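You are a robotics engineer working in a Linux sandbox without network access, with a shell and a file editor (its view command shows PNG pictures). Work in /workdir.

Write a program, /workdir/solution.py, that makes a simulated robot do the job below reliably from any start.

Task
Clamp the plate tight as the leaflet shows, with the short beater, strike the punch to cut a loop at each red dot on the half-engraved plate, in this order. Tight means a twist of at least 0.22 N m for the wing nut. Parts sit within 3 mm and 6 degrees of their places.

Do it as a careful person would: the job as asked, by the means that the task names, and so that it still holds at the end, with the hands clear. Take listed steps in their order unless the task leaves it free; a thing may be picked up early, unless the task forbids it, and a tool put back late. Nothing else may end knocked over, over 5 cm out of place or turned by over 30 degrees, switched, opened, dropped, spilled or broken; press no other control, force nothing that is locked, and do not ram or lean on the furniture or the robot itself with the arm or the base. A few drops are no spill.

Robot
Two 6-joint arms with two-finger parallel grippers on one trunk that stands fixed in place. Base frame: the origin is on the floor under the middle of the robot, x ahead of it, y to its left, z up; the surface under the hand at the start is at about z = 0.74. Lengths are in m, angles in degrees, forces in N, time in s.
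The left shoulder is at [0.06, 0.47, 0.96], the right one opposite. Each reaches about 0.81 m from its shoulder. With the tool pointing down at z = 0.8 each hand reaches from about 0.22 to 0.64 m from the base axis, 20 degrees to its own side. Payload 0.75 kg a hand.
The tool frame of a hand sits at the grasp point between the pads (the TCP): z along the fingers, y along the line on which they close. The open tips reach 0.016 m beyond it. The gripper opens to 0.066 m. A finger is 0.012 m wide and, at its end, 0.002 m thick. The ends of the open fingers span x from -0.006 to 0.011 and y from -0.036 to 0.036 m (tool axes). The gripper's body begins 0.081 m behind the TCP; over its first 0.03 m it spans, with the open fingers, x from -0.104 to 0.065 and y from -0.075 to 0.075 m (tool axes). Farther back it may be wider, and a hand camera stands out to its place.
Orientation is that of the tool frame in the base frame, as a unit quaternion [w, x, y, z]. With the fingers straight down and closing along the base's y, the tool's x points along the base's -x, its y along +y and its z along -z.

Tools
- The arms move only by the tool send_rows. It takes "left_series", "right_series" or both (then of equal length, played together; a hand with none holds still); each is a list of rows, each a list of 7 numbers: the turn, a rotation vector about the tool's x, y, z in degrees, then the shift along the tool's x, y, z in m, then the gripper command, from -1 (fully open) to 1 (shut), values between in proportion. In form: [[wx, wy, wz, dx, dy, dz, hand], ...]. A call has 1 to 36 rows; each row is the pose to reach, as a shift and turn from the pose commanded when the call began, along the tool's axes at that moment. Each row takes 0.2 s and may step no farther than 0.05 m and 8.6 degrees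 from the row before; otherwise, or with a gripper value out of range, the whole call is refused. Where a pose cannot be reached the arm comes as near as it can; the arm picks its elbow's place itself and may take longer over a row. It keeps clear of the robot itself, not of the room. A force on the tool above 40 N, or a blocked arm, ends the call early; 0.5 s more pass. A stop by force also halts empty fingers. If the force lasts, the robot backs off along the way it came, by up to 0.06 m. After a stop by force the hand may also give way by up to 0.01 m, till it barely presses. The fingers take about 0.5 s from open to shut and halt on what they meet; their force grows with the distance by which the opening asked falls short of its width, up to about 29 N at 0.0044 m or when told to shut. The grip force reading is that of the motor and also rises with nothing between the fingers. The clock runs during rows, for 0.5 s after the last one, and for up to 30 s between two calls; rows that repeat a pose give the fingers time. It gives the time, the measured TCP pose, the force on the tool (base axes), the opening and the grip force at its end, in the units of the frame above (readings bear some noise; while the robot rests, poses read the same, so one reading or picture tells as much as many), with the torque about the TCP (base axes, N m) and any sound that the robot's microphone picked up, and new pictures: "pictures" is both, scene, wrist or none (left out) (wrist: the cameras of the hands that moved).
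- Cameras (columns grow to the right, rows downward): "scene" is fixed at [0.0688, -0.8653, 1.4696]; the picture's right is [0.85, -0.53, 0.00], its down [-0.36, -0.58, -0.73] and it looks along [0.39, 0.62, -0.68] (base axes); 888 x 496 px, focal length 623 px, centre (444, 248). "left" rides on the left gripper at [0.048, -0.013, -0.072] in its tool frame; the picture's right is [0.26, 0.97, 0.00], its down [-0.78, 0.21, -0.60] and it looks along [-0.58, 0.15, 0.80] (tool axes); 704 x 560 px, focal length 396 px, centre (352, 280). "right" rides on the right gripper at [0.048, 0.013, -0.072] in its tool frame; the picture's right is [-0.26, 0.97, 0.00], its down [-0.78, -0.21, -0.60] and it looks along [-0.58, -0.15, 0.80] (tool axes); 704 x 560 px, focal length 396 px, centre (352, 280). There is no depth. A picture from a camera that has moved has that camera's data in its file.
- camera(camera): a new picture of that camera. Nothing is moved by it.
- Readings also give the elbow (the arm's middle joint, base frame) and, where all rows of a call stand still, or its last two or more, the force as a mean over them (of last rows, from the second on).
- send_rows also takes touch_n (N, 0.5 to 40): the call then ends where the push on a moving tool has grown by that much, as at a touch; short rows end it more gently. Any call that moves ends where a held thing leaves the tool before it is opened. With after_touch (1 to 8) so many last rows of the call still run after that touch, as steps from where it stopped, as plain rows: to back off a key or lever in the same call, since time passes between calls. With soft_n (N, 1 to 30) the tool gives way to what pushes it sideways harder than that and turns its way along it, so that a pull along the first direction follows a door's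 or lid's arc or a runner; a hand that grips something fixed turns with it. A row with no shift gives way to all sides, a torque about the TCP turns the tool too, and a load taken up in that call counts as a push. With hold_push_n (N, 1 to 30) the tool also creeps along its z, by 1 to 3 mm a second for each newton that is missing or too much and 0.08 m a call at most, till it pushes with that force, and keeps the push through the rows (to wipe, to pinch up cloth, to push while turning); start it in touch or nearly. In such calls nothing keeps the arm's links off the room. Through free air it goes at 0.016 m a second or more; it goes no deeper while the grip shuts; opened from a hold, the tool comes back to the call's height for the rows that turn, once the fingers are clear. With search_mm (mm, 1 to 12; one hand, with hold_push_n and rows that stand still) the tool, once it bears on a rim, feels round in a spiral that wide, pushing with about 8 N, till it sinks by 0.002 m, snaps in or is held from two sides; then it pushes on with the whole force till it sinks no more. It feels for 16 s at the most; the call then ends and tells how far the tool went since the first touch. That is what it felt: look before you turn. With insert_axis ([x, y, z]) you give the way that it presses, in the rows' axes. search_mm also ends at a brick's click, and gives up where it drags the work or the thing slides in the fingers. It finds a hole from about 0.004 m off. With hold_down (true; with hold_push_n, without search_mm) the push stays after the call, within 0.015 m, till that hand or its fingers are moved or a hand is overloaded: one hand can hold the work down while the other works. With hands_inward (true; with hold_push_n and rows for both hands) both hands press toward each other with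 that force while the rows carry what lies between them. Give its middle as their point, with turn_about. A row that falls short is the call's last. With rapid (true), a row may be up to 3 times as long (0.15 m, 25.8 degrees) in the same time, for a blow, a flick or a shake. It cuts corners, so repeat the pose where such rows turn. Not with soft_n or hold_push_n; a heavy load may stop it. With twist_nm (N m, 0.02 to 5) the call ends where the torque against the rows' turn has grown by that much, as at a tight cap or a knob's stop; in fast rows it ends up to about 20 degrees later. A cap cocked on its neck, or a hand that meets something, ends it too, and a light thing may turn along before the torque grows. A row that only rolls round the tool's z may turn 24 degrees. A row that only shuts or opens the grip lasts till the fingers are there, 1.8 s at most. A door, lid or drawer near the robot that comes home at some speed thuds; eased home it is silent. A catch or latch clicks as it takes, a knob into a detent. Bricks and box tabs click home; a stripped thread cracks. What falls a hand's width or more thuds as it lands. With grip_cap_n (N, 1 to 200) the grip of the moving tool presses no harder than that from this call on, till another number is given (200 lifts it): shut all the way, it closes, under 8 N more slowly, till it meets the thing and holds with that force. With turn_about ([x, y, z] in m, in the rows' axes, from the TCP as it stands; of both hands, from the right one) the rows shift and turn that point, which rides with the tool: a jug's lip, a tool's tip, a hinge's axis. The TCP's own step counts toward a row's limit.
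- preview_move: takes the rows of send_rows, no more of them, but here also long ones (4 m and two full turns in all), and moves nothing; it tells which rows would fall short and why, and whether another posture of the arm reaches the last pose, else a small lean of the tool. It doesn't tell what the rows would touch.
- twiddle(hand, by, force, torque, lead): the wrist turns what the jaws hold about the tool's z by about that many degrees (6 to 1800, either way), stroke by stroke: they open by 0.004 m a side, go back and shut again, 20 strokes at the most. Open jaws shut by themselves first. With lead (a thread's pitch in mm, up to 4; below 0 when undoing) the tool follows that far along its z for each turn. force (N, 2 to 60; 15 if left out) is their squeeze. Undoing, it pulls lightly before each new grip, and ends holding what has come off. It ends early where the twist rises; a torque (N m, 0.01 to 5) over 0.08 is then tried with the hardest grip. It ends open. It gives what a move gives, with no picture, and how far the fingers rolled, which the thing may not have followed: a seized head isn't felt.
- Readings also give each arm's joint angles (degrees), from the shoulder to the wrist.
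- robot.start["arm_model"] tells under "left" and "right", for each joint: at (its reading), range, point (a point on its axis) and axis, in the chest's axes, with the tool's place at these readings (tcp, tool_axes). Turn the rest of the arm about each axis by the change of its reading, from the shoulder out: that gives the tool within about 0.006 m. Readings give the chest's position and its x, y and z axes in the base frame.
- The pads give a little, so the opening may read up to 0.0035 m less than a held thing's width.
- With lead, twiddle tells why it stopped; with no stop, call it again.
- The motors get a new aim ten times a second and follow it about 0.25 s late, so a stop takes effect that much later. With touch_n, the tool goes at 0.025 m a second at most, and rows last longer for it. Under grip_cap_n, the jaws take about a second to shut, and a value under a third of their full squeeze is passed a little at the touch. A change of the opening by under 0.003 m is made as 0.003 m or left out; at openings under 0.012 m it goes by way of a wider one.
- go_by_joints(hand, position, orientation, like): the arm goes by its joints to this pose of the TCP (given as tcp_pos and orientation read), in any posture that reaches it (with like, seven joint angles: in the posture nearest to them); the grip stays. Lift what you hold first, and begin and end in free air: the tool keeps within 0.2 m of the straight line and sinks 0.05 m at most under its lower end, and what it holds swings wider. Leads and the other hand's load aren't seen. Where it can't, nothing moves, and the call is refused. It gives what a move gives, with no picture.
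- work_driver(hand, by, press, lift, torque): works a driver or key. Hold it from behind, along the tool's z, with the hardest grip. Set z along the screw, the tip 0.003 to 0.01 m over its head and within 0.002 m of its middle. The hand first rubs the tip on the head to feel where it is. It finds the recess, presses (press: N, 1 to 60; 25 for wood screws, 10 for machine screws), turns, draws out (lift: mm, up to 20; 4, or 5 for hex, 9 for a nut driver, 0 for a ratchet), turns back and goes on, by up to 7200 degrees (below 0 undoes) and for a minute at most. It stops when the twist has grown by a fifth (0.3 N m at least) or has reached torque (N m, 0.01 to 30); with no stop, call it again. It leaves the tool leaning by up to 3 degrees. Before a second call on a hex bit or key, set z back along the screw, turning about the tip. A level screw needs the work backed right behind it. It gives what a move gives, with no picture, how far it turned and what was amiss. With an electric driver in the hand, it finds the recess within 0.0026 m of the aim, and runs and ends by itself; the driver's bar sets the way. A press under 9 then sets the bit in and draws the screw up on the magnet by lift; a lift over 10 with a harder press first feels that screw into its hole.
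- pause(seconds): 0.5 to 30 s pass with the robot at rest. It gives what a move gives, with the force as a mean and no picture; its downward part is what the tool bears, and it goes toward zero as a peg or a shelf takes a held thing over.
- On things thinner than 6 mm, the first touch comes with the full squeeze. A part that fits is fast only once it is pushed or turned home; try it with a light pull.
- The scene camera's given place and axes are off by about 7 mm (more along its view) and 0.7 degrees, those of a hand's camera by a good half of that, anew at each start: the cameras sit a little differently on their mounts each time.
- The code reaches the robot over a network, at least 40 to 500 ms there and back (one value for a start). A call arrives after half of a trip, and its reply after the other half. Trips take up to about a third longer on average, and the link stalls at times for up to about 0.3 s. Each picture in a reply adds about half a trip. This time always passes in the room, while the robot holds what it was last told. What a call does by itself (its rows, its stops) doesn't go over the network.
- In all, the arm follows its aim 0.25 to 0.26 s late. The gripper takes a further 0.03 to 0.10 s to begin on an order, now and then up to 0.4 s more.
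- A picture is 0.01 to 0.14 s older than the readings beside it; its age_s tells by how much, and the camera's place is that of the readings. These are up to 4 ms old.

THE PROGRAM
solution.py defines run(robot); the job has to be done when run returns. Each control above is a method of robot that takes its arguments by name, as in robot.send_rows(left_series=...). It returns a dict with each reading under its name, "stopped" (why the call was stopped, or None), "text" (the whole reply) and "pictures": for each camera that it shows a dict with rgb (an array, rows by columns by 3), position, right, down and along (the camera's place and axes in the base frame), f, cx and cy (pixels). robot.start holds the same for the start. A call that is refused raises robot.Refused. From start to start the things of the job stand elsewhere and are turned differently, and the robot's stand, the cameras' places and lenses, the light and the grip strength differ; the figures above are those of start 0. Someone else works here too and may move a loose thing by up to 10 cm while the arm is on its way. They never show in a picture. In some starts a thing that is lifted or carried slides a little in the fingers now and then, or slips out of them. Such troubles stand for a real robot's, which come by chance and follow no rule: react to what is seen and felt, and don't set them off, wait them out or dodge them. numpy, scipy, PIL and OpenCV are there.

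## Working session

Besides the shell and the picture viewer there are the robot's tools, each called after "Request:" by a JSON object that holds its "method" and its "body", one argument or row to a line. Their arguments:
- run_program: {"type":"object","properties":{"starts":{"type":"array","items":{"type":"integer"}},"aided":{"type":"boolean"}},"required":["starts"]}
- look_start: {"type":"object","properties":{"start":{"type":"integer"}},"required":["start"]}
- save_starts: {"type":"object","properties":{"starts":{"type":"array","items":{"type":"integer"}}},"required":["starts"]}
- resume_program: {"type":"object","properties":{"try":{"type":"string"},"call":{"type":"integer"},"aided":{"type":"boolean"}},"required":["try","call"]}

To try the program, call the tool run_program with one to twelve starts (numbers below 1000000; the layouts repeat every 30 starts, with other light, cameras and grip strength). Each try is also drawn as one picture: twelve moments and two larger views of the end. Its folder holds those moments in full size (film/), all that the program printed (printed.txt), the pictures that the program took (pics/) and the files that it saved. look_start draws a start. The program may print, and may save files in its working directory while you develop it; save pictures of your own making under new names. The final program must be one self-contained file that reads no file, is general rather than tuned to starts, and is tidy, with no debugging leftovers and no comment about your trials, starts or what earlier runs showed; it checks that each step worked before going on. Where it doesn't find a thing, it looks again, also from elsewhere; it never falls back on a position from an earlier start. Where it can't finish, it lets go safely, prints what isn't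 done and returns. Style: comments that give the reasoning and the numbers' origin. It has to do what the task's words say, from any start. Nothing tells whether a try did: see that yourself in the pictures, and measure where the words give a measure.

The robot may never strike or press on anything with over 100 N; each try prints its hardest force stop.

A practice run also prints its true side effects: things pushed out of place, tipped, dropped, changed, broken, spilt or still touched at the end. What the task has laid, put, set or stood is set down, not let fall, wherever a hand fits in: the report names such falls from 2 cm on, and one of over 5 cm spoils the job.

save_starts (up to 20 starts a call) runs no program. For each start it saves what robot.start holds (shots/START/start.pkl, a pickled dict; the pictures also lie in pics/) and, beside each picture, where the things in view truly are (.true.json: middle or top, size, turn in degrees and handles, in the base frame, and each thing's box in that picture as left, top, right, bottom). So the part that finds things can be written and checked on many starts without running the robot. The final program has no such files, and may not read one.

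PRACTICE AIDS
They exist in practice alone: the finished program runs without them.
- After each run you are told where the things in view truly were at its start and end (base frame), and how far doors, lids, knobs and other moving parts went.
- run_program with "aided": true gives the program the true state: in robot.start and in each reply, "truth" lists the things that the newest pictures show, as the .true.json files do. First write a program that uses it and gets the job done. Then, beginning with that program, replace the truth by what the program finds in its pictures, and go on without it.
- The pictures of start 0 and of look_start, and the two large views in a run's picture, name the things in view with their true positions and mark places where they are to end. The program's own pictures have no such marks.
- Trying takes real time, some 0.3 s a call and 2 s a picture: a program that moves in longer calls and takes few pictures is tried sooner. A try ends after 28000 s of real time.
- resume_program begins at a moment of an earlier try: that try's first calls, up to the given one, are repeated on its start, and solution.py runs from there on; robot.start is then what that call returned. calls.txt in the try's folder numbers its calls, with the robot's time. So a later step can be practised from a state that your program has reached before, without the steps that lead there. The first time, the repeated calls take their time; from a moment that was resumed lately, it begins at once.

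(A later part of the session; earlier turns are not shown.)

```bash
cd /workdir; cat src/40_arm.py; cat src/10_kin.py
```

```text
# ----------------------------------------------------------------------------------------------
# Moving an arm. Plans are in true joint angles; the motors read these less the calibrated
# offsets, and are commanded that much further as their friction will hold them back.
# ----------------------------------------------------------------------------------------------

def quaternion_pose(p, q):
    T = shift(p)
    T[:3, :3] = Rotation.from_quat([*q[1:], q[0]]).as_matrix()
    return T


class Arm:
    def __init__(self, robot, side):
        self.robot, self.side = robot, side
        self.offsets = np.zeros(6)
        self.hold, self.load = None, 0.0        # what is in the hand, and its mass in kg
        self.grip = -1.0
        self.learned = np.zeros((2, 6))         # lag beyond the model, going up and going down
        self.read(robot.start)
        picture = robot.start["pictures"][side]
        camera = shift(picture["position"])
        axes = np.array([picture[k] for k in ("right", "down", "along")]).T
        camera[:3, :3] = Rotation.from_matrix(axes).as_matrix()
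        self.nominal_mount = inv(self.reported) @ camera
        self.mount = self.nominal_mount.copy()
        self.rebase(self.reported, self.motors)

    def rebase(self, command, command_q):
        self.command, self.command_q = command, command_q.copy()
        self.aim = command_q + self.offsets     # the posture that the command is meant to give
        self.way = np.zeros(6)                  # the way each joint last went

    # -- readings --

    def read(self, reply):
        self.reply, s = reply, self.side
        self.reported = quaternion_pose(reply[s + "_tcp_pos"], reply[s + "_orientation"])
        self.opening, self.force = reply[s + "_gripper_width"], np.array(reply[s + "_ft_force"])
        self.twist = self.reported[:3, 2] @ reply[s + "_ft_torque"]     # N m about the fingers' axis
        # The angles are rounded to 0.1 degrees, which is 1 mm at the tool; the pose refines them.
        q = np.delete(reply[s + "_joint angles"], 2) * JOINT_SIGN[s]
        T = fk(s, q)
        miss = np.r_[pos(self.reported) - pos(T), untwist(self.reported @ inv(T))[3:]]
        weight = 1 / np.array([1e-4] * 3 + [1e-3] * 3)
        J = jacobian(s, q) * weight[:, None]
        self.motors = q + np.linalg.solve(J.T @ J + np.eye(6) / 0.05 ** 2, J.T @ (miss * weight))

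    @property
    def q(self):
        return self.motors + self.offsets

    @property
    def tool(self):
        return fk(self.side, self.q)

    def look(self):
        """A picture with the arm at rest."""
        self.view = View(self, self.send([self.command], pictures="wrist")["pictures"][self.side])
        return self.view

    # -- commands --

    def sync(self, q):
        """Goes to a posture by an absolute command; rows are relative, so this anchors them."""
        T = fk(self.side, q - self.offsets)
        x, y, z, w = Rotation.from_matrix(T[:3, :3]).as_quat().tolist()
        like = np.insert(q * JOINT_SIGN[self.side], 2, 0).tolist()
        self.read(self.robot.go_by_joints(hand=self.side, position=pos(T).tolist(),
                                          orientation=[w, x, y, z], like=like))
        self.rebase(T, q - self.offsets)

    def send(self, poses, **options):
        """Commands these poses, one a row, in as many calls as it takes."""
        for first in range(0, len(poses), 36):
            batch = poses[first:first + 36]
            steps = untwist(inv(self.command) @ np.array(batch))
            rows = np.c_[np.degrees(steps[:, 3:]), steps[:, :3], np.full(len(batch), self.grip)]
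            self.read(self.robot.send_rows(**{self.side + "_series": rows.tolist()}, **options))
            if self.reply["stopped"]:
                # After a stop the robot takes the measured pose as its command.
                self.rebase(self.reported, self.motors)
                trouble = Lost if "left the tool" in self.reply["stopped"] else Stopped
                raise trouble(self.reply["stopped"])
            self.command = batch[-1]
        return self.reply

    def lag(self, q, way):
        """Degrees by which each motor comes to rest off its command, going one way or the other.

        Measured in slow moves through free air; it grows with the torque that a joint bears.
        """
        g = gravity_torque(self.side, q, self.load)
        up = [-0.13, 0.085 * g[1] - 0.4, -0.15, 0.5 * g[3] - 0.15, 0.5 * g[4] - 0.1, -0.1]
        down = [0.15, 0.24 * g[1] + 0.6, 0.15 * g[2], 0.5 * g[3] + 0.15, 0.5 * g[4] + 0.28, 0.1]
        return np.where(way > 0, up + self.learned[0], down + self.learned[1])

    def drive(self, q, path, speed, hold=1, **options):
        """Commands the way from posture q through others, at so many metres a row at the most."""
        command_q, way, poses = self.command_q, self.way, [self.command]
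        for goal in path:
            change = goal - q
            moves = abs(change) > 0.03          # a third of an encoder step
            way = np.where(moves, np.sign(change), way)
            span = np.linalg.norm(pos(fk(self.side, q)) - pos(fk(self.side, goal)))
            rows = int(np.ceil(max(span / speed, abs(change).max() / speed / 400, 1)))
            for k in range(1, rows + 1):
                via = q + change * k / rows
                aim = np.where(moves, via - self.offsets - self.lag(via, way), command_q)
                # A row may step 0.05 m and 8.6 degrees, or 24 if it only rolls; a rapid one thrice that.
                span, most = untwist(inv(poses[-1]) @ fk(self.side, aim)), 8.2 if moves[:5].any() else 23
                share = max(np.linalg.norm(span[:3]) / 0.047, np.degrees(np.linalg.norm(span[3:])) / most)
                n = int(share / (3 if options.get("rapid") else 1)) + 1
                poses += [fk(self.side, command_q + (aim - command_q) * i / n) for i in range(1, n + 1)]
                command_q = aim
            q = np.where(moves, goal, q)
        self.send(poses[1:] + poses[-1:] * hold, **options)
        self.command_q, self.way, self.aim = command_q, way, q

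    def follow(self, path, speed=0.04, **options):
        """Moves through postures in free air."""
        leg = path[-1] - ([self.q] + list(path))[-2]
        self.drive(self.q, path, speed, **options)
        # Only slow last legs show the friction; fast ones overshoot.
        if speed <= 0.015:
            miss = np.clip(self.q - self.aim, -0.5, 0.5) * (abs(leg) > 0.4) * 0.35
            self.learned = np.clip(self.learned + [miss * (self.way > 0), miss * (self.way < 0)], -0.8, 0.8)

    def ease(self, path, speed=0.004, **options):
        """Slow moves in or near contact. They go on from the last aim and not from the readings,
        so the soft joints give way to what the hand meets."""
        self.drive(self.aim, path, speed, **options)

    def relax(self):
        """Takes the strain off whatever the hand touches: the joints are told to stay where they are."""
        q = self.q
        self.command_q = self.motors - (self.lag(q, np.ones(6)) + self.lag(q, -np.ones(6))) / 2
        self.send([fk(self.side, self.command_q)])
        self.aim, self.way = q, np.zeros(6)

    def stir(self, radius):
        """Draws a small level circle with waist and wrist, while shoulder and elbow keep their push."""
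        share = np.array([0.3, 0, 0, 1, 1, 0])
        steer = share[:, None] * np.linalg.pinv(jacobian(self.side, self.aim)[:2] * share)
        middle = self.aim
        self.ease([middle + steer @ polar(radius, a) for a in range(0, 361, 45)] + [middle], 0.01)

    def dipped(self, q, depth):
        """The posture in which the shoulder alone has taken the tool down by so much."""
        return q + np.array([0, depth / -jacobian(self.side, q)[2, 1], 0, 0, 0, 0])

    def descend(self, landing, beyond=0.0, speed=0.003):
        """Comes down to a posture by the shoulder, and is told to go `beyond` it. Small steps first
        take up the friction, which varies by several millimetres; the rest is then followed exactly."""
        start, drop = self.tool[2, 3], self.tool[2, 3] - fk(self.side, landing)[2, 3]
        self.drive(self.q, [self.dipped(self.q, 2.5 * MM)], speed)
        for _ in range(6):
            if start - self.tool[2, 3] > MM:
                break
            self.ease([self.dipped(self.aim, 2.5 * MM)], speed)
        self.ease([self.dipped(self.aim, max(drop - start + self.tool[2, 3], 0) + beyond)], speed)

    def line_up(self, T, height, point=np.zeros(3), tolerance=0.6 * MM):
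        """Gets ready to come down onto a pose by the shoulder alone; gives the posture down there.

        The shoulder moves smoothly, but the other joints stick and then jump by half a degree,
        some 2 mm at the tool. So they are set beforehand: the wrist is drawn back and brought up
        again till the shoulder's arc takes `point` (tool frame) through its place.
        """
        hover = self.dipped(posture(self.side, T, self.q, point), -height)
        change = np.where(abs(hover - self.q) > [0.3, 0.15, 0.7, 2, 2, 2], hover - self.q, 0)
        if change.any():
            self.follow([self.q + change], 0.01)
        for attempt in range(8):
            landing = posture(self.side, T, self.q, point, keep=(0, 2, 3, 4, 5))
            miss = np.linalg.norm(pos((fk(self.side, landing) - T) @ shift(point)))
            change = (posture(self.side, T, self.q, point, keep=(0, 2)) - self.q) * [0, 0, 0, 1, 1, 1]
            if attempt == 7 or (miss < tolerance * (1 + attempt / 6) and abs(change).max() < 1):
                dbg("line_up", attempt, miss * 1e3)
                return landing
            moves = abs(change) > [1, 1, 1, 0.1, 0.1, 0.4]
            self.follow([self.q + (change - 1.1) * moves, self.q + change * moves], 0.008)

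    def line(self, start, end, step=0.015, **how):
        """Postures along a straight line between two tool poses, without the first."""
        span = np.r_[pos(end) - pos(start), untwist(end @ inv(start))[3:]]
        n = int(max(np.linalg.norm(span[:3]) / step, np.degrees(np.linalg.norm(span[3:])) / 10)) + 1
        path = [self.q]
        for k in range(1, n + 1):
            path.append(posture(self.side, about(pos(start), twist(span * k / n)) @ start, path[-1], **how))
        return path[1:]

    def rise(self, height, speed=0.012):
        self.follow(self.line(self.tool, shift(height * EZ) @ self.tool, 0.01), speed)

    def open_to(self, opening):
        """Sets the fingers' opening for the moves that follow."""
        self.grip = float(np.clip(1 - 2 * opening / MAX_OPENING, -1, 1))

    def set_grip(self, opening, **options):
        """Opens or shuts the fingers with the arm at rest."""
        self.open_to(opening)
        self.send([self.command] * 3, **options)
import contextlib
import copy
import itertools
from types import SimpleNamespace

import cv2
import numpy as np
from scipy.optimize import least_squares
from scipy.spatial import ConvexHull
from scipy.spatial.transform import Rotation

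MM = 0.001
EX, EY, EZ = np.eye(3)
TABLE = 0.74                                   # height of the table top, from the task


class Failed(Exception):
    """A step did not work out; the message says which."""


class Stopped(Failed):
    """The robot ended a move early."""


class Lost(Failed):
    """A thing is not where it was thought to be, on the table or in the hand."""


class Moved(Lost):
    """A thing was gone when the hand came for it."""

    def __init__(self, thing):
        super().__init__(f"the {thing.name} is not where it was")
        self.thing = thing


def note(*words):
    print(*words, flush=True)


# ----------------------------------------------------------------------------------------------
# Poses (4 x 4 matrices, angles in degrees; everything also works on stacks of them)
# ----------------------------------------------------------------------------------------------

def unit(v):
    return v / (np.linalg.norm(v, axis=-1, keepdims=True) + 1e-12)


def turn(axis, degrees):
    """Pose that turns about the x, y or z axis (0, 1, 2)."""
    a = np.radians(degrees)
    T = np.zeros(np.shape(a) + (4, 4))
    i, j = (axis + 1) % 3, (axis + 2) % 3
    T[..., axis, axis] = T[..., 3, 3] = 1
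    T[..., i, i] = T[..., j, j] = np.cos(a)
    T[..., j, i] = np.sin(a)
    T[..., i, j] = -np.sin(a)
    return T


def shift(x, y=None, z=None):
    """Pose that shifts by a vector, or by three numbers."""
    v = np.asarray(x, float) if y is None else np.stack(np.broadcast_arrays(x, y, z), -1)
    T = np.zeros(v.shape[:-1] + (4, 4)) + np.eye(4)
    T[..., :3, 3] = v
    return T


def twist(v):
    """Pose from a shift and a rotation vector in radians (six numbers)."""
    T = shift(v[:3])
    T[:3, :3] = Rotation.from_rotvec(v[3:]).as_matrix()
    return T


def untwist(T):
    return np.concatenate([pos(T), Rotation.from_matrix(T[..., :3, :3]).as_rotvec()], -1)


def inv(T):
    return np.linalg.inv(T)


def pos(T):
    return T[..., :3, 3]


def apply(T, points):
    return points @ np.swapaxes(T[..., :3, :3], -1, -2) + T[..., None, :3, 3]


def angle_between(a, b):
    return np.degrees(np.arccos(np.clip((unit(a) * unit(b)).sum(-1), -1, 1)))


def heading(v):
    return np.degrees(np.arctan2(v[..., 1], v[..., 0]))


def wrap(degrees, period=360):
    return (degrees + period / 2) % period - period / 2


def about(point, T):
    """The motion T, carried out about a point instead of the origin."""
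    return shift(point) @ T @ shift(-np.asarray(point))


def pointing(yaw, pitch=0.0):
    """Tool axes with the fingers down and closing across `yaw`, then tipped forward by `pitch`."""
    return turn(2, yaw) @ turn(1, 180 - np.asarray(pitch, float))


# ----------------------------------------------------------------------------------------------
# Arm kinematics. Lengths and joint ranges are those of robot.start["arm_model"]; the left arm's
# joints 1, 4 and 6 count the other way round.
# ----------------------------------------------------------------------------------------------

SIDES = ("left", "right")
SHOULDER = {"left": np.array([0.06, 0.47, 0.96]), "right": np.array([0.06, -0.47, 0.96])}
JOINT_SIGN = {"left": np.array([-1, 1, 1, -1, 1, -1.0]), "right": np.ones(6)}
UPPER_ARM, FOREARM, HAND = np.array([0.05955, 0, 0.3]), 0.3, 0.2
# Ranges with room for offsets and friction. The elbow stays bent by 9 degrees and the wrist by
# 14, since rows are poses and a straight elbow or wrist leaves the joints undetermined.
Q_LOW = np.array([-100, -60, 20, -165, 14, -168.0])
Q_HIGH = np.array([100, 69, 165, 165, 121, 168.0])


def links(side, q):
    """Frames after each of the six joints; the last one is the tool's."""
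    waist = shift(SHOULDER[side]) @ turn(2, q[..., 0])
    upper = waist @ turn(1, q[..., 1])
    fore = upper @ shift(UPPER_ARM) @ turn(1, q[..., 2])
    rolled = fore @ shift(FOREARM * EZ) @ turn(2, q[..., 3])
    wrist = rolled @ turn(1, q[..., 4])
    return waist, upper, fore, rolled, wrist, wrist @ shift(HAND * EZ) @ turn(2, q[..., 5])


def fk(side, q):
    return links(side, q)[-1]


def ik(side, T):
    """Joint angles for tool poses, elbow up. Where the arm is too short it is stretched out straight."""
    w = pos(T) - HAND * T[..., :3, 2] - SHOULDER[side]
    upper, crook = np.linalg.norm(UPPER_ARM), np.arctan2(UPPER_ARM[0], UPPER_ARM[2])
    c = ((w ** 2).sum(-1) - upper ** 2 - FOREARM ** 2) / (2 * upper * FOREARM)
    bend = np.arccos(np.clip(c, -1, 1))
    lean = (np.arctan2(np.hypot(w[..., 0], w[..., 1]), w[..., 2])
            - np.arctan2(FOREARM * np.sin(bend), upper + FOREARM * np.cos(bend)))
    q1, q2, q3 = heading(w), np.degrees(lean - crook), np.degrees(bend + crook)
    M = turn(1, -q2 - q3) @ turn(2, -q1) @ T
    q5 = np.degrees(np.arccos(np.clip(M[..., 2, 2], -1, 1)))
    q6 = np.degrees(np.arctan2(M[..., 2, 1], -M[..., 2, 0]))
    return np.stack([q1, q2, q3, heading(M[..., :3, 2]), q5, q6], -1)


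def joint_room(q):
    """Degrees left to the nearest end of a joint's range; below zero if out of reach."""
    return np.minimum(q - Q_LOW, Q_HIGH - q).min(-1)


def posture(side, T, near, point=np.zeros(3), keep=()):
    """Joint angles for a tool pose. At the end of the reach, or with some joints kept as in `near`,
    the hand tips a little instead, so that `point` (tool frame) still gets to its place."""
    q = ik(side, T)
    if joint_room(q) >= 0 and not keep:
        return q
    if keep or abs(q - near).max() < 45:
        q = np.array(near)
    free = np.setdiff1d(range(6), keep)

    def misses(x):
        q[free] = x
        F = fk(side, q)
        return np.r_[pos((F - T) @ shift(point)) / (0.1 * MM), np.degrees(untwist(F @ inv(T))[3:])]

    low, high = Q_LOW[free], Q_HIGH[free]
    q[free] = least_squares(misses, np.clip(q[free], low + 1e-3, high - 1e-3), bounds=(low, high), max_nfev=40).x
    return q


def jacobian(side, q):
    """Shift (m) and turn (rad) of the tool, in base axes, for one degree of each joint."""
    frames = links(side, q)
    axes = np.array([T[:3, k] for T, k in zip(frames, (2, 1, 1, 2, 1, 2))])
    arms = pos(frames[-1]) - np.array([pos(T) for T in frames])
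    return np.radians(np.c_[np.cross(axes, arms), axes].T)


def gravity_torque(side, q, load):
    """N m on each joint from the links (about 0.8, 0.7 and 0.9 kg) and a load at the TCP."""
    frames = links(side, q)
    s, e, w, t = (pos(frames[k]) for k in (1, 2, 3, 5))
    masses = [(0.8, s + 0.7 * (e - s), 1), (0.73, e + 0.55 * (w - e), 2),
              (0.9, w + 0.4 * (t - w), 5), (load, t, 5)]
    return np.array([sum(np.cross(c - pos(T), -9.81 * m * EZ) @ T[:3, k]
                         for m, c, last in masses if j <= last)
                     for j, (T, k) in enumerate(zip(frames, (2, 1, 1, 2, 1, 2)))])
```

```bash
cd /workdir; cat src/20_shapes.py src/60_plan.py
```

```text
# ----------------------------------------------------------------------------------------------
# Shapes. Each thing is a few convex solids; they give its outline in a picture, what it hides
# and what a hand must keep clear of. Sizes are in mm, measured with the hand cameras.
# ----------------------------------------------------------------------------------------------

class Solid:
    def __init__(self, corners, contrast=None):
        """`contrast`: how it differs from its surroundings in (lightness, redness, yellowness)."""
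        hull = ConvexHull(np.asarray(corners, float) * MM)
        self.corners = hull.points[np.sort(hull.vertices)]
        self.planes = hull.equations[np.unique(hull.equations.round(5), axis=0, return_index=True)[1]]
        self.contrast = contrast

    def depth(self, points):
        """Distance outside the solid (too small near its edges, which is the safe side)."""
        return (points @ self.planes[:, :3].T + self.planes[:, 3]).max(-1)

    def roof(self, T, x, y):
        """Height of the solid's top over these places when it stands at T; zero beside it."""
        n = self.planes[:, :3] @ T[:3, :3].T
        n[abs(n[:, 2]) < 1e-6, 2] = 1e-6
        z = (n @ pos(T) - self.planes[:, 3] - x[..., None] * n[:, 0] - y[..., None] * n[:, 1]) / n[:, 2]
        top = z[..., n[:, 2] > 0].min(-1)
        return np.where(top >= z[..., n[:, 2] < 0].max(-1), top, 0)

    def hides(self, eye, points, margin):
        """Whether the solid, grown by a margin, lies between the eye and each point."""
        start = self.planes[:, :3] @ eye + self.planes[:, 3] - margin
        slope = (points - eye) @ self.planes[:, :3].T
        t = -start / np.where(abs(slope) < 1e-9, 1e-9, slope)
        enters = np.where(slope < -1e-9, t, 0).max(1)
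        leaves = np.where(slope >= -1e-9, t, 1).min(1)
        return enters < np.minimum(leaves, 1)


def circle(radius, z, at=(0, 0), n=48):
    a = np.arange(n) * 2 * np.pi / n
    return np.c_[at[0] + radius * np.cos(a), at[1] + radius * np.sin(a), np.full(n, z)]


def lathe(profile, at=(0, 0), n=48):
    """Corners of a round solid from (radius, height) pairs."""
    return np.concatenate([circle(r, z, at, n) for r, z in profile])


def box(x, y, z):
    return np.array([(a, b, c) for a in x for b in y for c in z], float)


class Rim:
    """A circular edge that is not on the outline: round a hole, or where two faces meet.

    `half` says where it shows, on the side "near" to the eye, "far" from it or "all" round;
    `facing` is the way (up 1, down -1) from which it can be seen at all.
    """

    def __init__(self, radius, z, half, contrast=None, at=(0, 0), facing=1):
        self.radius, self.half, self.contrast, self.facing = radius * MM, half, contrast, facing
        self.centre = np.array([at[0], at[1], z]) * MM


class Shape:
    def __init__(self, solids, rims=(), outlined=None, hollow=None, blur=1.2):
        """`outlined`: the solids whose outline is looked for; `hollow`: radius and floor of a hole;
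        `blur`: pixels by which an edge may lie off the outline."""
        self.solids, self.rims, self.hollow, self.blur = list(solids), list(rims), hollow, blur
        self.outlined = self.solids if outlined is None else list(outlined)
        self.corners = np.concatenate([s.corners for s in self.solids])
        self.middle = (self.corners.min(0) + self.corners.max(0)) / 2
        self.radius = np.linalg.norm(self.corners - self.middle, axis=1).max()

    def plain(self, blur):
        """The shape for views in which its colour is lost in shade or glare: any edge will do."""
        return Shape([Solid(solid.corners / MM) for solid in self.solids], blur=blur)


def cover(solid, step):
    """Points on a solid's surface, about `step` apart, its corners among them."""
    found = []
    for a, b, c in solid.corners[ConvexHull(solid.corners).simplices]:
        n = int(max(np.linalg.norm([a - b, b - c, c - a], axis=1)) / step * 1.5) + 1
        u, v = np.nonzero(np.add.outer(np.arange(n + 1), np.arange(n + 1)) <= n)
        found.append(a + np.outer(u / n, b - a) + np.outer(v / n, c - a))
    found = np.concatenate(found)
    return np.r_[solid.corners, found[np.unique(np.floor(found / step), axis=0, return_index=True)[1]]]


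# Contrasts of the materials against the grey table and the brown block.
GOLD, BLUE, BROWN, PALE = (0.25, 0, 0.8), (0, -0.6, -0.6), (0, 1.5, 0), (1, 0, 0)
STEEL_ON_WOOD, TEAL = (0.15, -1.2, 0), (0, -1, 0)

# The block's frame is at the middle of its top, with x towards the stud farthest from the robot.
BLOCK_HEIGHT, BLOCK_RADIUS = 30, 151.4
STUD_CIRCLE, STUD_HEIGHT, SOCKET_CIRCLE, SOCKET_HEIGHT, SCREW_CIRCLE = 108, 68.4, 135, 9.5, 125
STATIONS = (0, 120, -120)


def polar(radius, degrees):
    return radius * np.array([np.cos(np.radians(degrees)), np.sin(np.radians(degrees))])


def block_shape(stud_contrast):
    slab = Solid(lathe([(BLOCK_RADIUS, -BLOCK_HEIGHT), (BLOCK_RADIUS, -1)], n=72))
    seen = [Solid(lathe([(53.4, 0), (53.4, 4.7)], n=72), PALE)]
    dark = tuple(-np.array(PALE))
    rims = [Rim(BLOCK_RADIUS, -1, "far", BROWN), Rim(25.5, 5.3, "near", dark), Rim(25.5, 0, "far", dark)]
    for a in STATIONS:
        seen.append(Solid(lathe([(12.6, 0), (12.6, SOCKET_HEIGHT)], polar(SOCKET_CIRCLE, a)), (0.4, 0, 0.6)))
        seen.append(Solid(lathe([(3.85, 0), (3.85, STUD_HEIGHT - 1), (2.9, STUD_HEIGHT)],
                                polar(STUD_CIRCLE, a), 24), stud_contrast))
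        rims.append(Rim(5.5, 0.5, "all", (0.5, -1, 0), polar(SCREW_CIRCLE, a + 60)))
    return Shape([slab] + seen, rims, outlined=seen)


BLOCK = block_shape(STEEL_ON_WOOD)
BLOCK_CLOSE = block_shape(None)                 # seen from low down, a stud has anything behind it


def turned_shape(radius, height, chamfer):
    """A steel cylinder. Its colour is the table's, but the top's chamfer always shows."""
    profile = [(radius - chamfer, 0), (radius, chamfer), (radius, height - chamfer), (radius - chamfer, height)]
    return Shape([Solid(lathe(profile))],
                 [Rim(radius, height - chamfer, "near", PALE), Rim(radius, chamfer, "near", PALE, facing=-1)],
                 blur=1.9)


def beater_section(x, half_width, height, radius, inset=0):
    """Corners of a cut across the beater: a box with round edges."""
    return np.concatenate([circle(radius - inset, x, (y, z), 12)[:, [2, 0, 1]]
                           for y in (radius - half_width, half_width - radius) for z in (radius, height - radius)])


# Every part's frame is at the middle of its foot, with z up as it sits in the finished job.
ANVIL = turned_shape(25, 18, 1)
POST = turned_shape(9, 40, 1)
RING = Shape([Solid(lathe([(70.4, 0), (72, 1.6), (72, 16.4), (70.4, 18)], n=72), BROWN)],
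             [Rim(54.5, 16.4, "near", (0, -1.5, 0)), Rim(54.5, 1.6, "far", (0, -1.5, 0))], hollow=(54.5, 0))
DOT_CIRCLE, DOT_ANGLES, PLATE_FLOOR = 52, (154, 180, 206), 9
DOTS = np.array([[*polar(DOT_CIRCLE, a), PLATE_FLOOR] for a in DOT_ANGLES]) * MM
PLATE = Shape([Solid(lathe([(74, 0), (80, 8), (85.5, 26), (84, 28)], n=72))],
              [Rim(85.1, 26.4, "all", (0.7, 0, 0.6)), Rim(82.6, 26.4, "all", (-0.7, 0, -0.3))]
              + [Rim(3, PLATE_FLOOR, "all", (0, 1, -0.5), polar(DOT_CIRCLE, a)) for a in DOT_ANGLES],
              outlined=[], hollow=(77, PLATE_FLOOR))
STRAP = Shape([Solid(box((-34, 34), (-9, 9), (0, 12)), BLUE)],
              [Rim(4.5, 12, "all", (-1, 0, 0)), Rim(4.5, 0, "all", (-1, 0, 0), facing=-1)])
WING = ((6.8, 2.5), (16.2, 6.4), (20.8, 14), (20.2, 21.7), (19.2, 24.2), (15.9, 25.5), (12, 24.6), (6.9, 11))
NUT = Shape([Solid(lathe([(9.7, 0), (7.8, 10.8)], n=32), GOLD)]
            + [Solid([(s * x, y, z) for x, z in WING for y in (-2.3, 2.3)], GOLD) for s in (1, -1)])
BEATER = Shape([Solid(np.concatenate([beater_section(*s) for s in sections]), BROWN) for sections in (
    ((125, 27.3, 44.3, 10, 5.5), (123.3, 27.3, 44.3, 10, 1.7), (119, 27.3, 44.3, 10), (68, 26.5, 43.3, 10),
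     (-64, 15.9, 31, 7.5)),
    ((-63, 15.9, 31, 7.5), (-122, 15.8, 28.5, 7.5), (-125, 15.8, 28.5, 7.5, 2)))], blur=2)
PUNCH = Shape([Solid(lathe([(1, 10), (3.7, 21), (4.7, 30), (5.45, 46), (6.7, 97)], n=24), TEAL),
               Solid(lathe([(6.7, 97), (8.1, 113), (8.2, 117), (6.2, 119.3), (3, 120)], n=24)),
               Solid(lathe([(0.3, 0), (1, 10)], n=24))], blur=1.6)
STAND = Shape([Solid(lathe([(30, 0), (32, 2), (32, 40), (30, 42)]), (0, 0.6, 0.8))])
PUNCH_IN_STAND = 6 * MM                         # the floor of the stand's hole
LEAFLET = Shape([Solid([(x, y, z) for y in (-210, 210) for x, z in ((0, 0), (0, 8), (110, 265), (193, 0))], PALE)])

# The hand in tool axes. A finger is a wedge that thickens from its tip; it is given for a shut
# hand and moves out by half the opening. The slim one is what the hand's own camera sees of it.
TIP, PAD_X, MAX_OPENING = 16 * MM, 2.8 * MM, 0.066
FINGER = Solid(np.concatenate([box((2.8 - w, 2.8 + w), y, (z,)) for w, y, z in (
    (5, (0, 2), 16), (11, (0, 10), 0), (24, (3.5, 26), -30), (31, (5, 38), -46), (24, (7, 40), -66))]))
SLIM_FINGER = Solid(np.r_[box((-2.0, 7.7), (0, 2.1), (16,)), box((-28.5, 34.2), (7.0,), (-60,)),
                          box((-18, 23.6), (33.3,), (-60,))], (-1, 0, 0))
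FINGER_EDGES = (((16.3, 18.9, -25), (7.9, 2.5, 15)), ((6.7, 0.07, 16), (-1, -0.05, 15.7)),
                ((-2.4, 0.05, 14.7), (-16.3, 3.8, -25)))
HAND_BODY = [Solid(box((-26, 22), (-88, 88), (-93, -64))),                        # rail
             Solid(np.r_[box((20, 66), (-25, 25), (-86, -72)), box((40, 62), (-22, 22), (-64,))]),  # camera
             Solid(np.r_[box((-126, -40), (-38, 38), (-130, -108)), box((-116, -96), (-38, 38), (-88,))]),
             Solid(box((-42, 32), (-36, 36), (-215, -92)))]                        # motor and wrist

# The robot's own deck and turrets (base frame), as near as it lets a hand come to them.
TRUNK = Shape([Solid(box((0, 175), (-700, 700), (700, 833)))]
              + [Solid(lathe([(112, 700), (112, 990)], at[:2] / MM, 24)) for at in SHOULDER.values()])


def both_fingers(opening):
    return [flip @ shift(0, opening / 2, 0) for flip in (np.eye(4), np.diag([1, -1, 1, 1.0]))]


def arm_shapes(side, q, opening):
    """Forearm, hand and fingers as (shape, pose) pairs."""
    frames = links(side, q)
    return ([(Shape([Solid(lathe([(45, 0), (45, 330)], n=8))]), frames[2]), (Shape(HAND_BODY), frames[5])]
            + [(Shape([FINGER]), frames[5] @ T) for T in both_fingers(opening)])


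# ----------------------------------------------------------------------------------------------
# Planning. The far side of the block is at the very end of both arms' reach, so the way a part
# is taken decides whether it can be put there; where no grip suits both ends it is set down and
# taken anew.
# ----------------------------------------------------------------------------------------------

def disc(radius):
    return cv2.getStructuringElement(cv2.MORPH_ELLIPSE, (2 * radius + 1, 2 * radius + 1))


class Terrain:
    """The height of all that stands on the table, by the millimetre.

    What is above it can also be reached from straight above, so one test covers the way in too.
    """
    CORNER, SIZE = np.array([0.1, -0.85]), np.array([900, 1700])

    def __init__(self, things, aim=2):
        """`aim`: mm by which the hand may be off when it is lined up with care; else that is 7."""
        height = np.full(self.SIZE, TABLE, np.float32)
        for shape, T in [(TRUNK, np.eye(4))] + things:
            for solid in shape.solids:
                cells = (apply(T, solid.corners)[:, :2] - self.CORNER) / MM
                low, high = (np.clip(c, 0, self.SIZE).astype(int) for c in (cells.min(0), cells.max(0) + 2))
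                x, y = np.mgrid[low[0]:high[0], low[1]:high[1]] * MM + self.CORNER[:, None, None]
                top = solid.roof(T, x, y)
                if shape.hollow:
                    inside = np.hypot(x - T[0, 3], y - T[1, 3]) < shape.hollow[0] * MM
                    top[inside] = T[2, 3] + shape.hollow[1] * MM
                patch = height[low[0]:high[0], low[1]:high[1]]
                np.maximum(patch, top, out=patch)
        self.tight, self.wide = cv2.dilate(height, disc(aim)), cv2.dilate(height, disc(7))

    def gap(self, heights, T, points):
        """For each pose, how far the lowest of these points is above the ground under it."""
        gaps = []
        for first in range(0, len(T), 500):
            P = apply(T[first:first + 500].astype(np.float32), points.astype(np.float32))
            i, j = (np.clip((P[..., k] - self.CORNER[k]) / MM + 0.5, 0, self.SIZE[k] - 1).astype(int)
                    for k in (0, 1))
            gaps.append((P[..., 2] - heights[i, j]).min(-1))
        return np.concatenate(gaps) if gaps else np.zeros(0)


FINGER_SKIN = cover(FINGER, 5 * MM)
BODY_SKIN = np.concatenate([cover(solid, 14 * MM) for solid in HAND_BODY])


def finger_points(*openings):
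    return np.concatenate([apply(T, FINGER_SKIN) for opening in openings for T in both_fingers(opening)])


def pose_costs(side, T, terrain, openings, lift=0.04):
    """How awkward each tool pose is: about 0 with room all round, infinite if it cannot be had."""
    flat = T.reshape(-1, 4, 4)
    costs = np.full(len(flat), np.inf)
    # At full stretch a degree of shoulder or elbow is worth under a millimetre, which `posture` makes up for.
    spare = np.array([0, -1.3, 4, 0, 0, 0])
    room = joint_room(ik(side, flat) + spare)
    k = np.flatnonzero(room > 1.5)
    room = np.minimum(room[k], joint_room(ik(side, shift(lift * EZ) @ flat[k]) + spare) + 1)
    k, room = k[room > 1.5], room[room > 1.5]
    fingers = finger_points(*openings)
    corners = np.concatenate([solid.corners for solid in HAND_BODY])
    for heights, points, least in ((terrain.tight, corners, 2), (terrain.tight, fingers, 0.4),
                                   (terrain.wide, BODY_SKIN, 2)):
        gap = terrain.gap(heights, flat[k], points)
        k, room, gap = (a[gap > least * MM] for a in (k, room, gap))
    costs[k] = (2 * np.exp(-room / 7) + np.exp(-gap / (6 * MM))
                + 0.8 * (terrain.gap(terrain.wide, flat[k], fingers) < 0))
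    return costs.reshape(T.shape[:-2])


def pinch(point, yaw, pitch, depth):
    """Tool pose that has `point` (mm) between the pads, `depth` mm beyond the TCP."""
    return shift(np.array(point) * MM) @ pointing(yaw, pitch) @ shift(-PAD_X, 0, -depth * MM)


def settling(shape, lean=0, rest=np.eye(4)):
    """A part that is put down leaning about x rocks on its lowest edge into a rest: both poses."""
    put, settled = resting(shape, turn(0, lean) @ rest), resting(shape, rest)
    edge = shape.corners[apply(put, shape.corners)[:, 2] < 0.1 * MM].mean(0)
    return put, shift(apply(put - settled, edge[None])[0] * [1, 1, 0]) @ settled


class Kind:
    """How a sort of part is handled.

    `grips`: (tool pose in the part's frame, cost); `width`: what the fingers span in them;
    `alike`: turns that leave it looking the same; `rests`: the ways to put it on the table;
    `play`: mm and degrees by which it may sit off the grip, along and about the tool's axes.
    """

    def __init__(self, name, shape, mass, width, grips, alike, rests=None, play=((3, 1, 3), (2, 6, 2))):
        self.name, self.shape, self.mass, self.width = name, shape, mass, width * MM
        self.grips, self.grip_costs = (np.array(column) for column in zip(*grips))
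        self.alike, self.rests = np.reshape(alike, (-1, 4, 4)), rests or [settling(shape)]
        self.play, self.held_shape = play, shape
        self.wide = min(self.width + 14 * MM, MAX_OPENING)      # opening on the way to it
        self.loose = self.width + 5 * MM                        # opening that lets it go
        self.exact = True

    def rough(self, pose):
        """Grips for a part that no hand can take squarely: the open fingers straddle it askew,
        and turn it as they shut. That is good enough to bring it nearer."""
        foot = shift(*apply(pose, self.shape.middle[None])[0, :2], apply(pose, self.shape.corners)[:, 2].min())
        lying = inv(foot) @ pose
        closing = (lying @ self.alike[:, None] @ self.grips[::3])[..., :3, 1].reshape(-1, 3)
        grips = []
        for yaw in range(0, 360, 6):
            askew = np.degrees(np.arccos(min(abs(closing[:, :2] @ polar(1, yaw + 90)).max(), 1)))
            grips += [(inv(lying) @ pinch((*polar(along, yaw), z), yaw, p, 15),
                       steep(p) + (askew / 45) ** 2 + (along / 12) ** 2 + (z - 5) / 3)
                      for p in PITCHES[4:] for along in (0, -5, -10) for z in (5, 6.5)]
        rough = Kind(self.name, self.shape, self.mass, 8, grips, np.eye(4), [(lying, lying)])
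        rough.wide, rough.loose, rough.exact = MAX_OPENING, MAX_OPENING, False
        return rough


ROUND = turn(2, np.arange(0, 360, 7.5))
HALF_TURN = turn(2, [0, 180])
PITCHES = (-40, -30, -20, -10, 0, 10, 20, 30, 38, 44, 48, 52, 56, 60)


def steep(pitch):
    """A steep hand is the stiffest. Tipped backward, its camera looks straight down and misses the foot."""
    return (pitch / 55) ** 2 + max(-pitch, 0) / 25


KINDS = {kind.name: kind for kind in (
    Kind("anvil", ANVIL, 0.28, 50, [(pinch((0, 0, z), 0, p, 10), steep(p) + (z - 13) / 4)
                                    for p in PITCHES for z in (13, 14.5, 16)], ROUND),
    Kind("ring", RING, 0.1, 17.5, [(pinch((0, 63.2, 12.5), yaw, p, 11), 3 * steep(p))
                                   for p in PITCHES[1:8] for yaw in (0, 180)], ROUND),
    Kind("plate", PLATE, 0.35, 4, [(turn(2, a) @ shift(0, 82 * MM, 20 * MM) @ turn(0, -lean) @ pinch((0, 0, 0), yaw, p, 8),
                                    3 * steep(p) + abs(lean - 12) / 15)
                                   for a in range(0, 360, 6) for p in (-20, 0, 20) for yaw in (0, 180)
                                   for lean in (4, 12)], np.eye(4),
         play=((0.7, 0.7, 0.05), (0.1, 0.1, 1))),   # only a short arc of its rim is seen in the hand
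    Kind("post", POST, 0.08, 18, [(pinch((0, 0, z), 0, p, d), steep(p) + (z - 27) / 20 + (d - 6) / 12)
                                  for p in PITCHES for z, d in ((27, 6), (33, 9), (36, 12))], ROUND),
    Kind("strap", STRAP, 0.05, 18, [(pinch((x, 0, z), 0, p, 11), steep(p) + (x / 25) ** 2 + (z - 7) / 5)
                                    for p in PITCHES for x in (-26, -18, -9, 0, 9, 18) for z in (7, 8.5)], HALF_TURN),
    Kind("nut", NUT, 0.03, 41, [(pinch((0, 0, 18), 90, p, d), (d - 7) / 8)
                                for p in range(-115, 116, 5) for d in (7, 13, 15)], HALF_TURN,
         [settling(NUT, a) for a in (0, 20, -20, 28, -28)] + 2 * [settling(NUT, 0, turn(0, 110))]),
)}


class Station:
    """A place where a part is taken or put: for each arm and grip, the best way to hold it there."""

    def __init__(self, kind, poses, terrain, openings, slack=None):
        """`poses`: the part's poses that will do; `slack`: what each costs beyond the rest."""
        self.poses = (np.reshape(poses, (-1, 1, 4, 4)) @ kind.alike).reshape(-1, 4, 4)
        tools = self.poses[None] @ kind.grips[:, None]
        costs = np.array([pose_costs(side, tools, terrain, openings) for side in SIDES])
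        costs += 0.5 * (angle_between(tools[..., :3, 2], -EZ) / 55) ** 2
        if slack is not None:
            costs += np.repeat(slack, len(kind.alike))
        self.choice, self.costs = costs.argmin(-1), costs.min(-1)
        self.least = (self.costs + kind.grip_costs).min()
        self.settle = None                      # on the table: how the part moves once it is let go


class Move:
    """One arm takes a part at one pose and puts it at another, in one grip."""

    def __init__(self, kind, first, second):
        costs = first.costs + second.costs + kind.grip_costs
        best = np.unravel_index(np.argmin(costs), costs.shape)
        self.cost, self.side, self.grip = costs[best], SIDES[best[0]], kind.grips[best[1]]
        self.start, self.end = first.poses[first.choice[best]], second.poses[second.choice[best]]
        self.kind, self.settle = kind, second.settle


def parking_stations(kind, terrain, block, rng):
    """Random free patches of the table, each as a place to put a part and a place to take it from."""
    room = int(kind.shape.radius / MM) + 16     # a finger still fits beside its neighbours
    patch = disc(room) > 0
    for _ in range(20000):
        spot = rng.uniform((worktop(block)[0, 0] + room * MM, -0.48), (0.6, 0.45))
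        if rng.random() < 0.4:
            spot[1] = rng.normal(0, 0.12)       # both arms reach the middle
        i, j = ((spot - terrain.CORNER) / MM).astype(int)
        heights = terrain.tight[i - room:i + room + 1, j - room:j + room + 1]
        if heights.shape == patch.shape and heights[patch].max() < TABLE + MM:
            site = shift(*spot, TABLE) @ turn(2, rng.uniform(0, 360))
            put, settled = site @ np.array(kind.rests[rng.integers(len(kind.rests))])
            station = Station(kind, put, terrain, (kind.width, kind.loose))
            station.settle, station.settled = settled @ inv(put), settled
            if np.isfinite(station.least):
                yield station


REGRASP = 2.5                                   # cost of setting a part down on the way


def plan_move(kind, start, goal, terrain, block, rng):
    """The first move of the cheapest chain that brings a part from one station to another."""
    best = Move(kind, start, goal)
    cost, stops = best.cost, []
    for put in parking_stations(kind, terrain, block, rng):
        if cost < start.least + goal.least + REGRASP + 0.03 * len(stops) or len(stops) >= 250:
            break
        put.again = Station(kind, put.settled, terrain, (kind.width, kind.wide))
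        put.reach, put.rest = Move(kind, start, put), Move(kind, put.again, goal).cost + REGRASP
        chains = [(put, put.rest)]
        for other in stops:
            chains += [(a, (a.again.costs + b.costs + kind.grip_costs).min() + REGRASP + b.rest)
                       for a, b in ((put, other), (other, put))]
        for first, rest in chains:
            if first.reach.cost + rest < cost:
                best, cost = first.reach, first.reach.cost + rest
        stops.append(put)
    best.total, best.searched = cost, len(stops)
    return best if np.isfinite(cost) else None


def plan_fetch(kind, pose, terrain, with_part, block, rng):
    """A move in a rough grip that brings a part to a patch where the right or left hand has it easy."""
    kind = kind.rough(pose)
    start = Station(kind, pose, with_part, (kind.wide,))
    if not np.isfinite(start.least):
        return None
    # Only the best few grips are tried at the patches.
    keep = np.argsort((start.costs + kind.grip_costs).min(0))[:12]
    kind.grips, kind.grip_costs = kind.grips[keep], kind.grip_costs[keep]
    start = Station(kind, pose, with_part, (kind.wide,))
    moves = []
    for put in itertools.islice(parking_stations(kind, terrain, block, rng), 80):
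        move = Move(kind, start, put)
        reach = np.linalg.norm((pos(move.end) - SHOULDER[move.side])[:2])
        move.cost += (3 * np.linalg.norm(pos(move.end) - pos(pose)) + 20 * max(reach - 0.5, 0)
                      + abs(heading((move.end @ inv(pose))[:3, 0])) / 200)
        moves.append(move)
    best = min(moves, key=lambda move: move.cost, default=None)
    return best if best and np.isfinite(best.cost) else None
```

```bash
cd /workdir; cat src/65_places.py src/70_shop.py src/90_run.py
```

```text
# ----------------------------------------------------------------------------------------------
# The clamp as the leaflet shows it, in the block's frame and in the leaflet's order. Of three
# like parts the far one comes first, while the hand can still lean over the near places.
# ----------------------------------------------------------------------------------------------

class Place:
    """Where a part belongs. `entry`: how many mm over that it meets the rim or stud that guides it;
    nothing guides the plate."""

    def __init__(self, name, station, radius, height, entry):
        self.name, self.entry = name, entry * MM
        self.pose = turn(2, station) @ shift(radius * MM, 0, height * MM)
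        self.thing = None

    def choices(self):
        """The poses in which the part may be brought, and what each costs."""
        if self.name == "nut":
            return self.pose @ turn(2, np.arange(0, 180, 7.5)), None
        if self.name == "post":
            # The far one is reached only with the stud between the fingers and the hand close over
            # the plate's rim. Half way in it is guided enough to be let go.
            rises, spins = np.repeat([0, 2.5, 5], 3), np.tile([0, 2.5, 5], 3)
            return self.pose @ shift(0, 0, rises * MM) @ turn(2, spins), rises / 8
        return self.pose, None

    def met_by(self, pose):
        """Whether a part at this pose is in place, by two thirds of the 3 mm and 6 degrees allowed."""
        off = inv(self.pose) @ pose
        period = {"plate": 360, "strap": 180}.get(self.name)
        slanted = min(angle_between(off[:3, 2], [EZ, -EZ]))
        dbg("met", self.name, pos(off) * 1e3, slanted, heading(off[:3, 0]))
        if self.name == "nut":                  # it hangs loosely on its stud as yet
            return np.linalg.norm(pos(off)) < 4 * MM and slanted < 10
        # Heights are seen less well from above; a part that rests on a rim is at least 4.7 mm too high.
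        return (np.linalg.norm(pos(off)[:2]) < 2.2 * MM and pos(off)[2] < 3 * MM and slanted < 4
                and not (period and abs(wrap(heading(off[:3, 0]), period)) > 4))


STRAP_TOP, NUT_LOOSE = 52, 59.3                 # mm; a nut slides down its stud that far by itself


def leaflet_places():
    return ([Place("anvil", 0, 0, 0, 5.3), Place("ring", 0, 0, 0, 4.7), Place("plate", 0, 0, 12, 0)]
            + [Place("post", a, SOCKET_CIRCLE, 0, SOCKET_HEIGHT) for a in STATIONS]
            + [Place("strap", a, STUD_CIRCLE, 40, STUD_HEIGHT - 40) for a in STATIONS]
            + [Place("nut", a, STUD_CIRCLE, NUT_LOOSE + 1, STUD_HEIGHT - NUT_LOOSE - 1) for a in STATIONS])


# ----------------------------------------------------------------------------------------------
# The workplace: what stands where, and safe ways between postures
# ----------------------------------------------------------------------------------------------

PARKED = np.array([0, -25, 115, 0, 80, 0.0])    # folded back, high over the arm's own side
# Swing of the hand from the way it reaches, pitch, lean and distance of the views of the block.
CALIBRATION_VIEWS = [(-20, -5, 0, 0.4), (-58, 5, 10, 0.29), (68, -10, -20, 0.25), (-12, 15, -10, 0.21),
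                     (-95, -15, 15, 0.23)]
# Middles of the views of the table (y towards the arm's own side); they overlap by half.
SWEEP = [(0.66, 0.14), (0.68, 0.33), (0.62, 0.52), (0.42, 0.54), (0.42, 0.38), (0.4, 0.2)]


class Thing:
    def __init__(self, name, shape, pose):
        self.name, self.shape, self.pose = name, shape, pose
        self.placed = False

    @property
    def middle(self):
        return apply(self.pose, self.shape.middle[None])[0]


def hand_skin(arm, opening):
    """Points on a hand and on what it holds, in the tool's frame."""
    load = [arm.hold.load] if arm.hold else []
    return np.concatenate([BODY_SKIN, finger_points(opening)[::3], *load])


class Shop:
    def __init__(self, robot):
        self.arms = {side: Arm(robot, side) for side in SIDES}
        self.calibration = Calibration(self.arms)
        self.things = []
        self.waiting, self.in_the_way = None, []    # an arm that stays over the block, and its shapes
        self.rng = np.random.default_rng(0)

    @property
    def block(self):
        return self.calibration.block

    def standing(self, *without):
        block = [] if self.block is None else [(BLOCK, self.block)]
        without += tuple(arm.hold.thing for arm in self.arms.values() if arm.hold)
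        return block + [(t.shape, t.pose) for t in self.things if t not in without]

    def named(self, name):
        return [thing for thing in self.things if thing.name == name]

    def in_stand(self, punch):
        held = any(arm.hold and arm.hold.thing is punch for arm in self.arms.values())
        return not held and np.linalg.norm(pos(punch.pose) - pos(self.named("stand")[0].pose)) < 0.02

    def terrain(self, *without):
        return Terrain(self.standing(*without) + self.in_the_way)

    def solids(self, near, *without, block=True):
        """What may hide something near a point from a hand camera."""
        return [(solid, T) for shape, T in self.standing(*without)[not block:] for solid in shape.solids
                if np.linalg.norm(apply(T, shape.middle[None])[0] - near) < shape.radius + 0.25]

    def park(self, arm):
        if abs(arm.q - PARKED).max() > 5:
            self.travel(arm, PARKED)

    def end_waiting(self):
        """Frees the arm that stays over the block, once the other is out of its way."""
        for arm in self.arms.values():
            if self.waiting not in (None, arm):
                self.park(arm)
        self.waiting, self.in_the_way = None, []

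    def travel(self, arm, goal, terrain=None, margin=0.02):
        """Goes up, across and down to a posture, no higher than is needed to clear everything."""
        for other in self.arms.values():
            if other not in (arm, self.waiting) and abs(goal - PARKED).max() > 5:
                self.park(other)
        terrain, skin = terrain or self.terrain(), hand_skin(arm, arm.opening)
        start, end = arm.tool, fk(arm.side, goal)
        best, best_gap = None, -np.inf
        for height in TABLE + np.array([0, 0.08, 0.11, 0.14, 0.17, 0.21, 0.26, 0.32]):
            up, down = (shift(max(height - T[2, 3], 0) * EZ) @ T for T in (start, end))
            first = arm.line(start, up, 0.04) if height > start[2, 3] else [arm.q]
            last = [goal]
            for k in range(int(np.ceil((down[2, 3] - end[2, 3]) / 0.04))):
                last.insert(0, posture(arm.side, shift(min(0.04 * k + 0.04, height - end[2, 3]) * EZ) @ end, last[0]))
            across = fk(arm.side, np.linspace(first[-1], last[0], 40))
            gap = terrain.gap(terrain.wide, across, skin).min()
            if gap > best_gap:
                best, best_gap = first + last, gap
            if gap > margin:
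                break
        if best_gap < 0:
            raise Failed("there is no clear way for the arm")
        arm.follow(best, 0.03 if arm.hold else 0.044)

    # -- looking about --

    def peek(self, arm, target, distance, swing=0.0, pitch=-15, lean=0.0):
        """A view of a point from some distance, with the hand swung round by so many degrees."""
        outward = unit((target - SHOULDER[arm.side]) * [1, 1, 0])
        T = viewpoint(arm, target, distance, heading(outward) + swing, pitch, lean)
        terrain, skin = self.terrain(), hand_skin(arm, MAX_OPENING)
        # What is too far for a view from above is looked at more and more from the side.
        for tip in range(0, 70, 3):
            tipped = about(target, twist(np.r_[0, 0, 0, np.radians(tip) * np.cross(outward, EZ)])) @ T
            if joint_room(ik(arm.side, tipped)) > 3 and terrain.gap(terrain.wide, tipped[None], skin)[0] > 0.03:
                self.travel(arm, ik(arm.side, tipped), terrain)
                return [arm.look()]
        return []

    def calibrate(self, arm):
        """Looks at the block from postures that differ in every joint, till five views agree."""
        views, sighted, side = [], 0, np.sign(-SHOULDER[arm.side][1])
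        for k, (swing, pitch, lean, distance) in enumerate(2 * CALIBRATION_VIEWS):
            known = self.block is not None
            target = pos(self.block) if known else np.array([0.47, 0, BLOCK_TOP])
            for view in self.peek(arm, target, distance + 0.01 * k, side * (swing + 4 * k), pitch, side * lean):
                views.append(view)
                fit = spot_block(view, target if known else None)
                if fit:
                    self.calibration.add(view, fit)
                    sighted += 1
            if sighted >= 5 or (sighted == 4 and k >= 4):
                break
        if sighted < 3:
            raise Failed(f"the {arm.side} camera does not find the block")
        mount = spot_fingers(views)
        if mount:
            self.calibration.mounts[arm.side] = mount
            self.calibration.solve()
        return views

    def sweep(self, arm, swing=0.0):
        """Views that cover an arm's half of the table; shut fingers hide less of them."""
        arm.open_to(0)
        side = np.sign(SHOULDER[arm.side][1])
        return [view for x, y in SWEEP for view in self.peek(arm, np.array([x, side * y, TABLE]), 0.34, swing)]

    def nearest_arm(self, point):
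        return self.arms["left" if point[1] > 0 else "right"]

    def find(self, name, count, views, near=None):
        """Poses of things not yet known. Doubtful ones get a closer look, missing ones a wider search."""
        for attempt in range(6):
            close = near is not None and attempt < 3
            area = worktop(self.block)
            if close:
                area = np.clip([near[:2] - 0.16, near[:2] + 0.16], *area)
            fits = search(views, name, self.standing(), count, area)
            doubtful = [fit for fit in fits if fit.match < (0.48 if attempt else 0.6)]
            dbg("find", name, attempt, [round(f.match, 2) for f in fits])
            if len(fits) == count and not doubtful:
                return [fit.pose for fit in fits]
            swing = (70, -70, 0)[attempt % 3]
            for fit in doubtful:
                views += self.peek(self.nearest_arm(pos(fit.pose)), pos(fit.pose), 0.2, swing, 0)
            if close:
                views += self.peek(self.nearest_arm(near), near, 0.33, swing)
            elif len(fits) < count or attempt % 2:
                for arm in self.arms.values():
                    views += self.sweep(arm, swing)
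        raise Failed(f"a {name} was not found")

    def survey(self):
        """Calibrates both arms and finds everything on the table."""
        for arm in self.arms.values():
            arm.sync(PARKED)
        views = []
        for arm in reversed(self.arms.values()):
            own = self.calibrate(arm)
            own += self.sweep(arm)
            arm.table_colour = table_colour(own, self.block)
            views += own
        for view in views:
            view.locate()
        leaflet = spot_leaflet(views, self.block)
        if leaflet is not None:
            self.things.append(Thing("leaflet", LEAFLET, leaflet))
        for name, look in LOOKS.items():
            self.things += [Thing(name, look.shape, T) for T in self.find(name, look.count, views)]
            if name == "stand":
                self.things.append(Thing("punch", PUNCH, self.things[-1].pose @ shift(0, 0, PUNCH_IN_STAND)))

    def find_again(self, thing):
        """Looks for a thing that was moved or has slipped away, first round where it was."""
        near, arm = thing.middle, self.nearest_arm(thing.middle)
        gone = [thing] + [t for t in self.named("punch") if thing.name == "stand" and self.in_stand(t)]
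        self.things = [t for t in self.things if t not in gone]
        arm.open_to(0)
        try:
            before, thing.pose = thing.pose, self.find(thing.name, 1, self.peek(arm, near, 0.33), near)[0]
            for punch in gone[1:]:
                punch.pose = shift(pos(thing.pose) - pos(before)) @ punch.pose
        finally:
            self.things += gone


# ----------------------------------------------------------------------------------------------
# The job
# ----------------------------------------------------------------------------------------------

def let_go(shop, chasing):
    """Puts back whatever the hands hold, and takes them out of the way."""
    with contextlib.suppress(Failed):
        shop.end_waiting()
    for arm in shop.arms.values():
        with contextlib.suppress(Failed):
            if arm.hold:
                if arm.hold.thing.name == "punch":
                    chasing.return_punch()
                else:
                    set_down(arm.hold, arm.hold.origin)
        with contextlib.suppress(Failed):
            shop.park(arm)


def run(robot):
    shop, places, chasing = Shop(robot), leaflet_places(), None
    to_do = ["put the clamp together", "tighten the wing nuts", "cut the loops and put the tools back"]
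    try:
        shop.survey()
        fetch_early(shop, places)
        for place in places:
            fit_part(shop, place)
        to_do.pop(0)
        tighten_clamp(shop, [place.thing for place in places if place.name == "nut"])
        to_do.pop(0)
        chasing = Chasing(shop)
        chasing.finish()
        to_do.pop(0)
    except (Failed, robot.Refused) as trouble:
        dbg("GIVE UP", trouble)
        note("giving up:", trouble)
    let_go(shop, chasing)
    note("not done: " + "; ".join(to_do) if to_do else "done")
```

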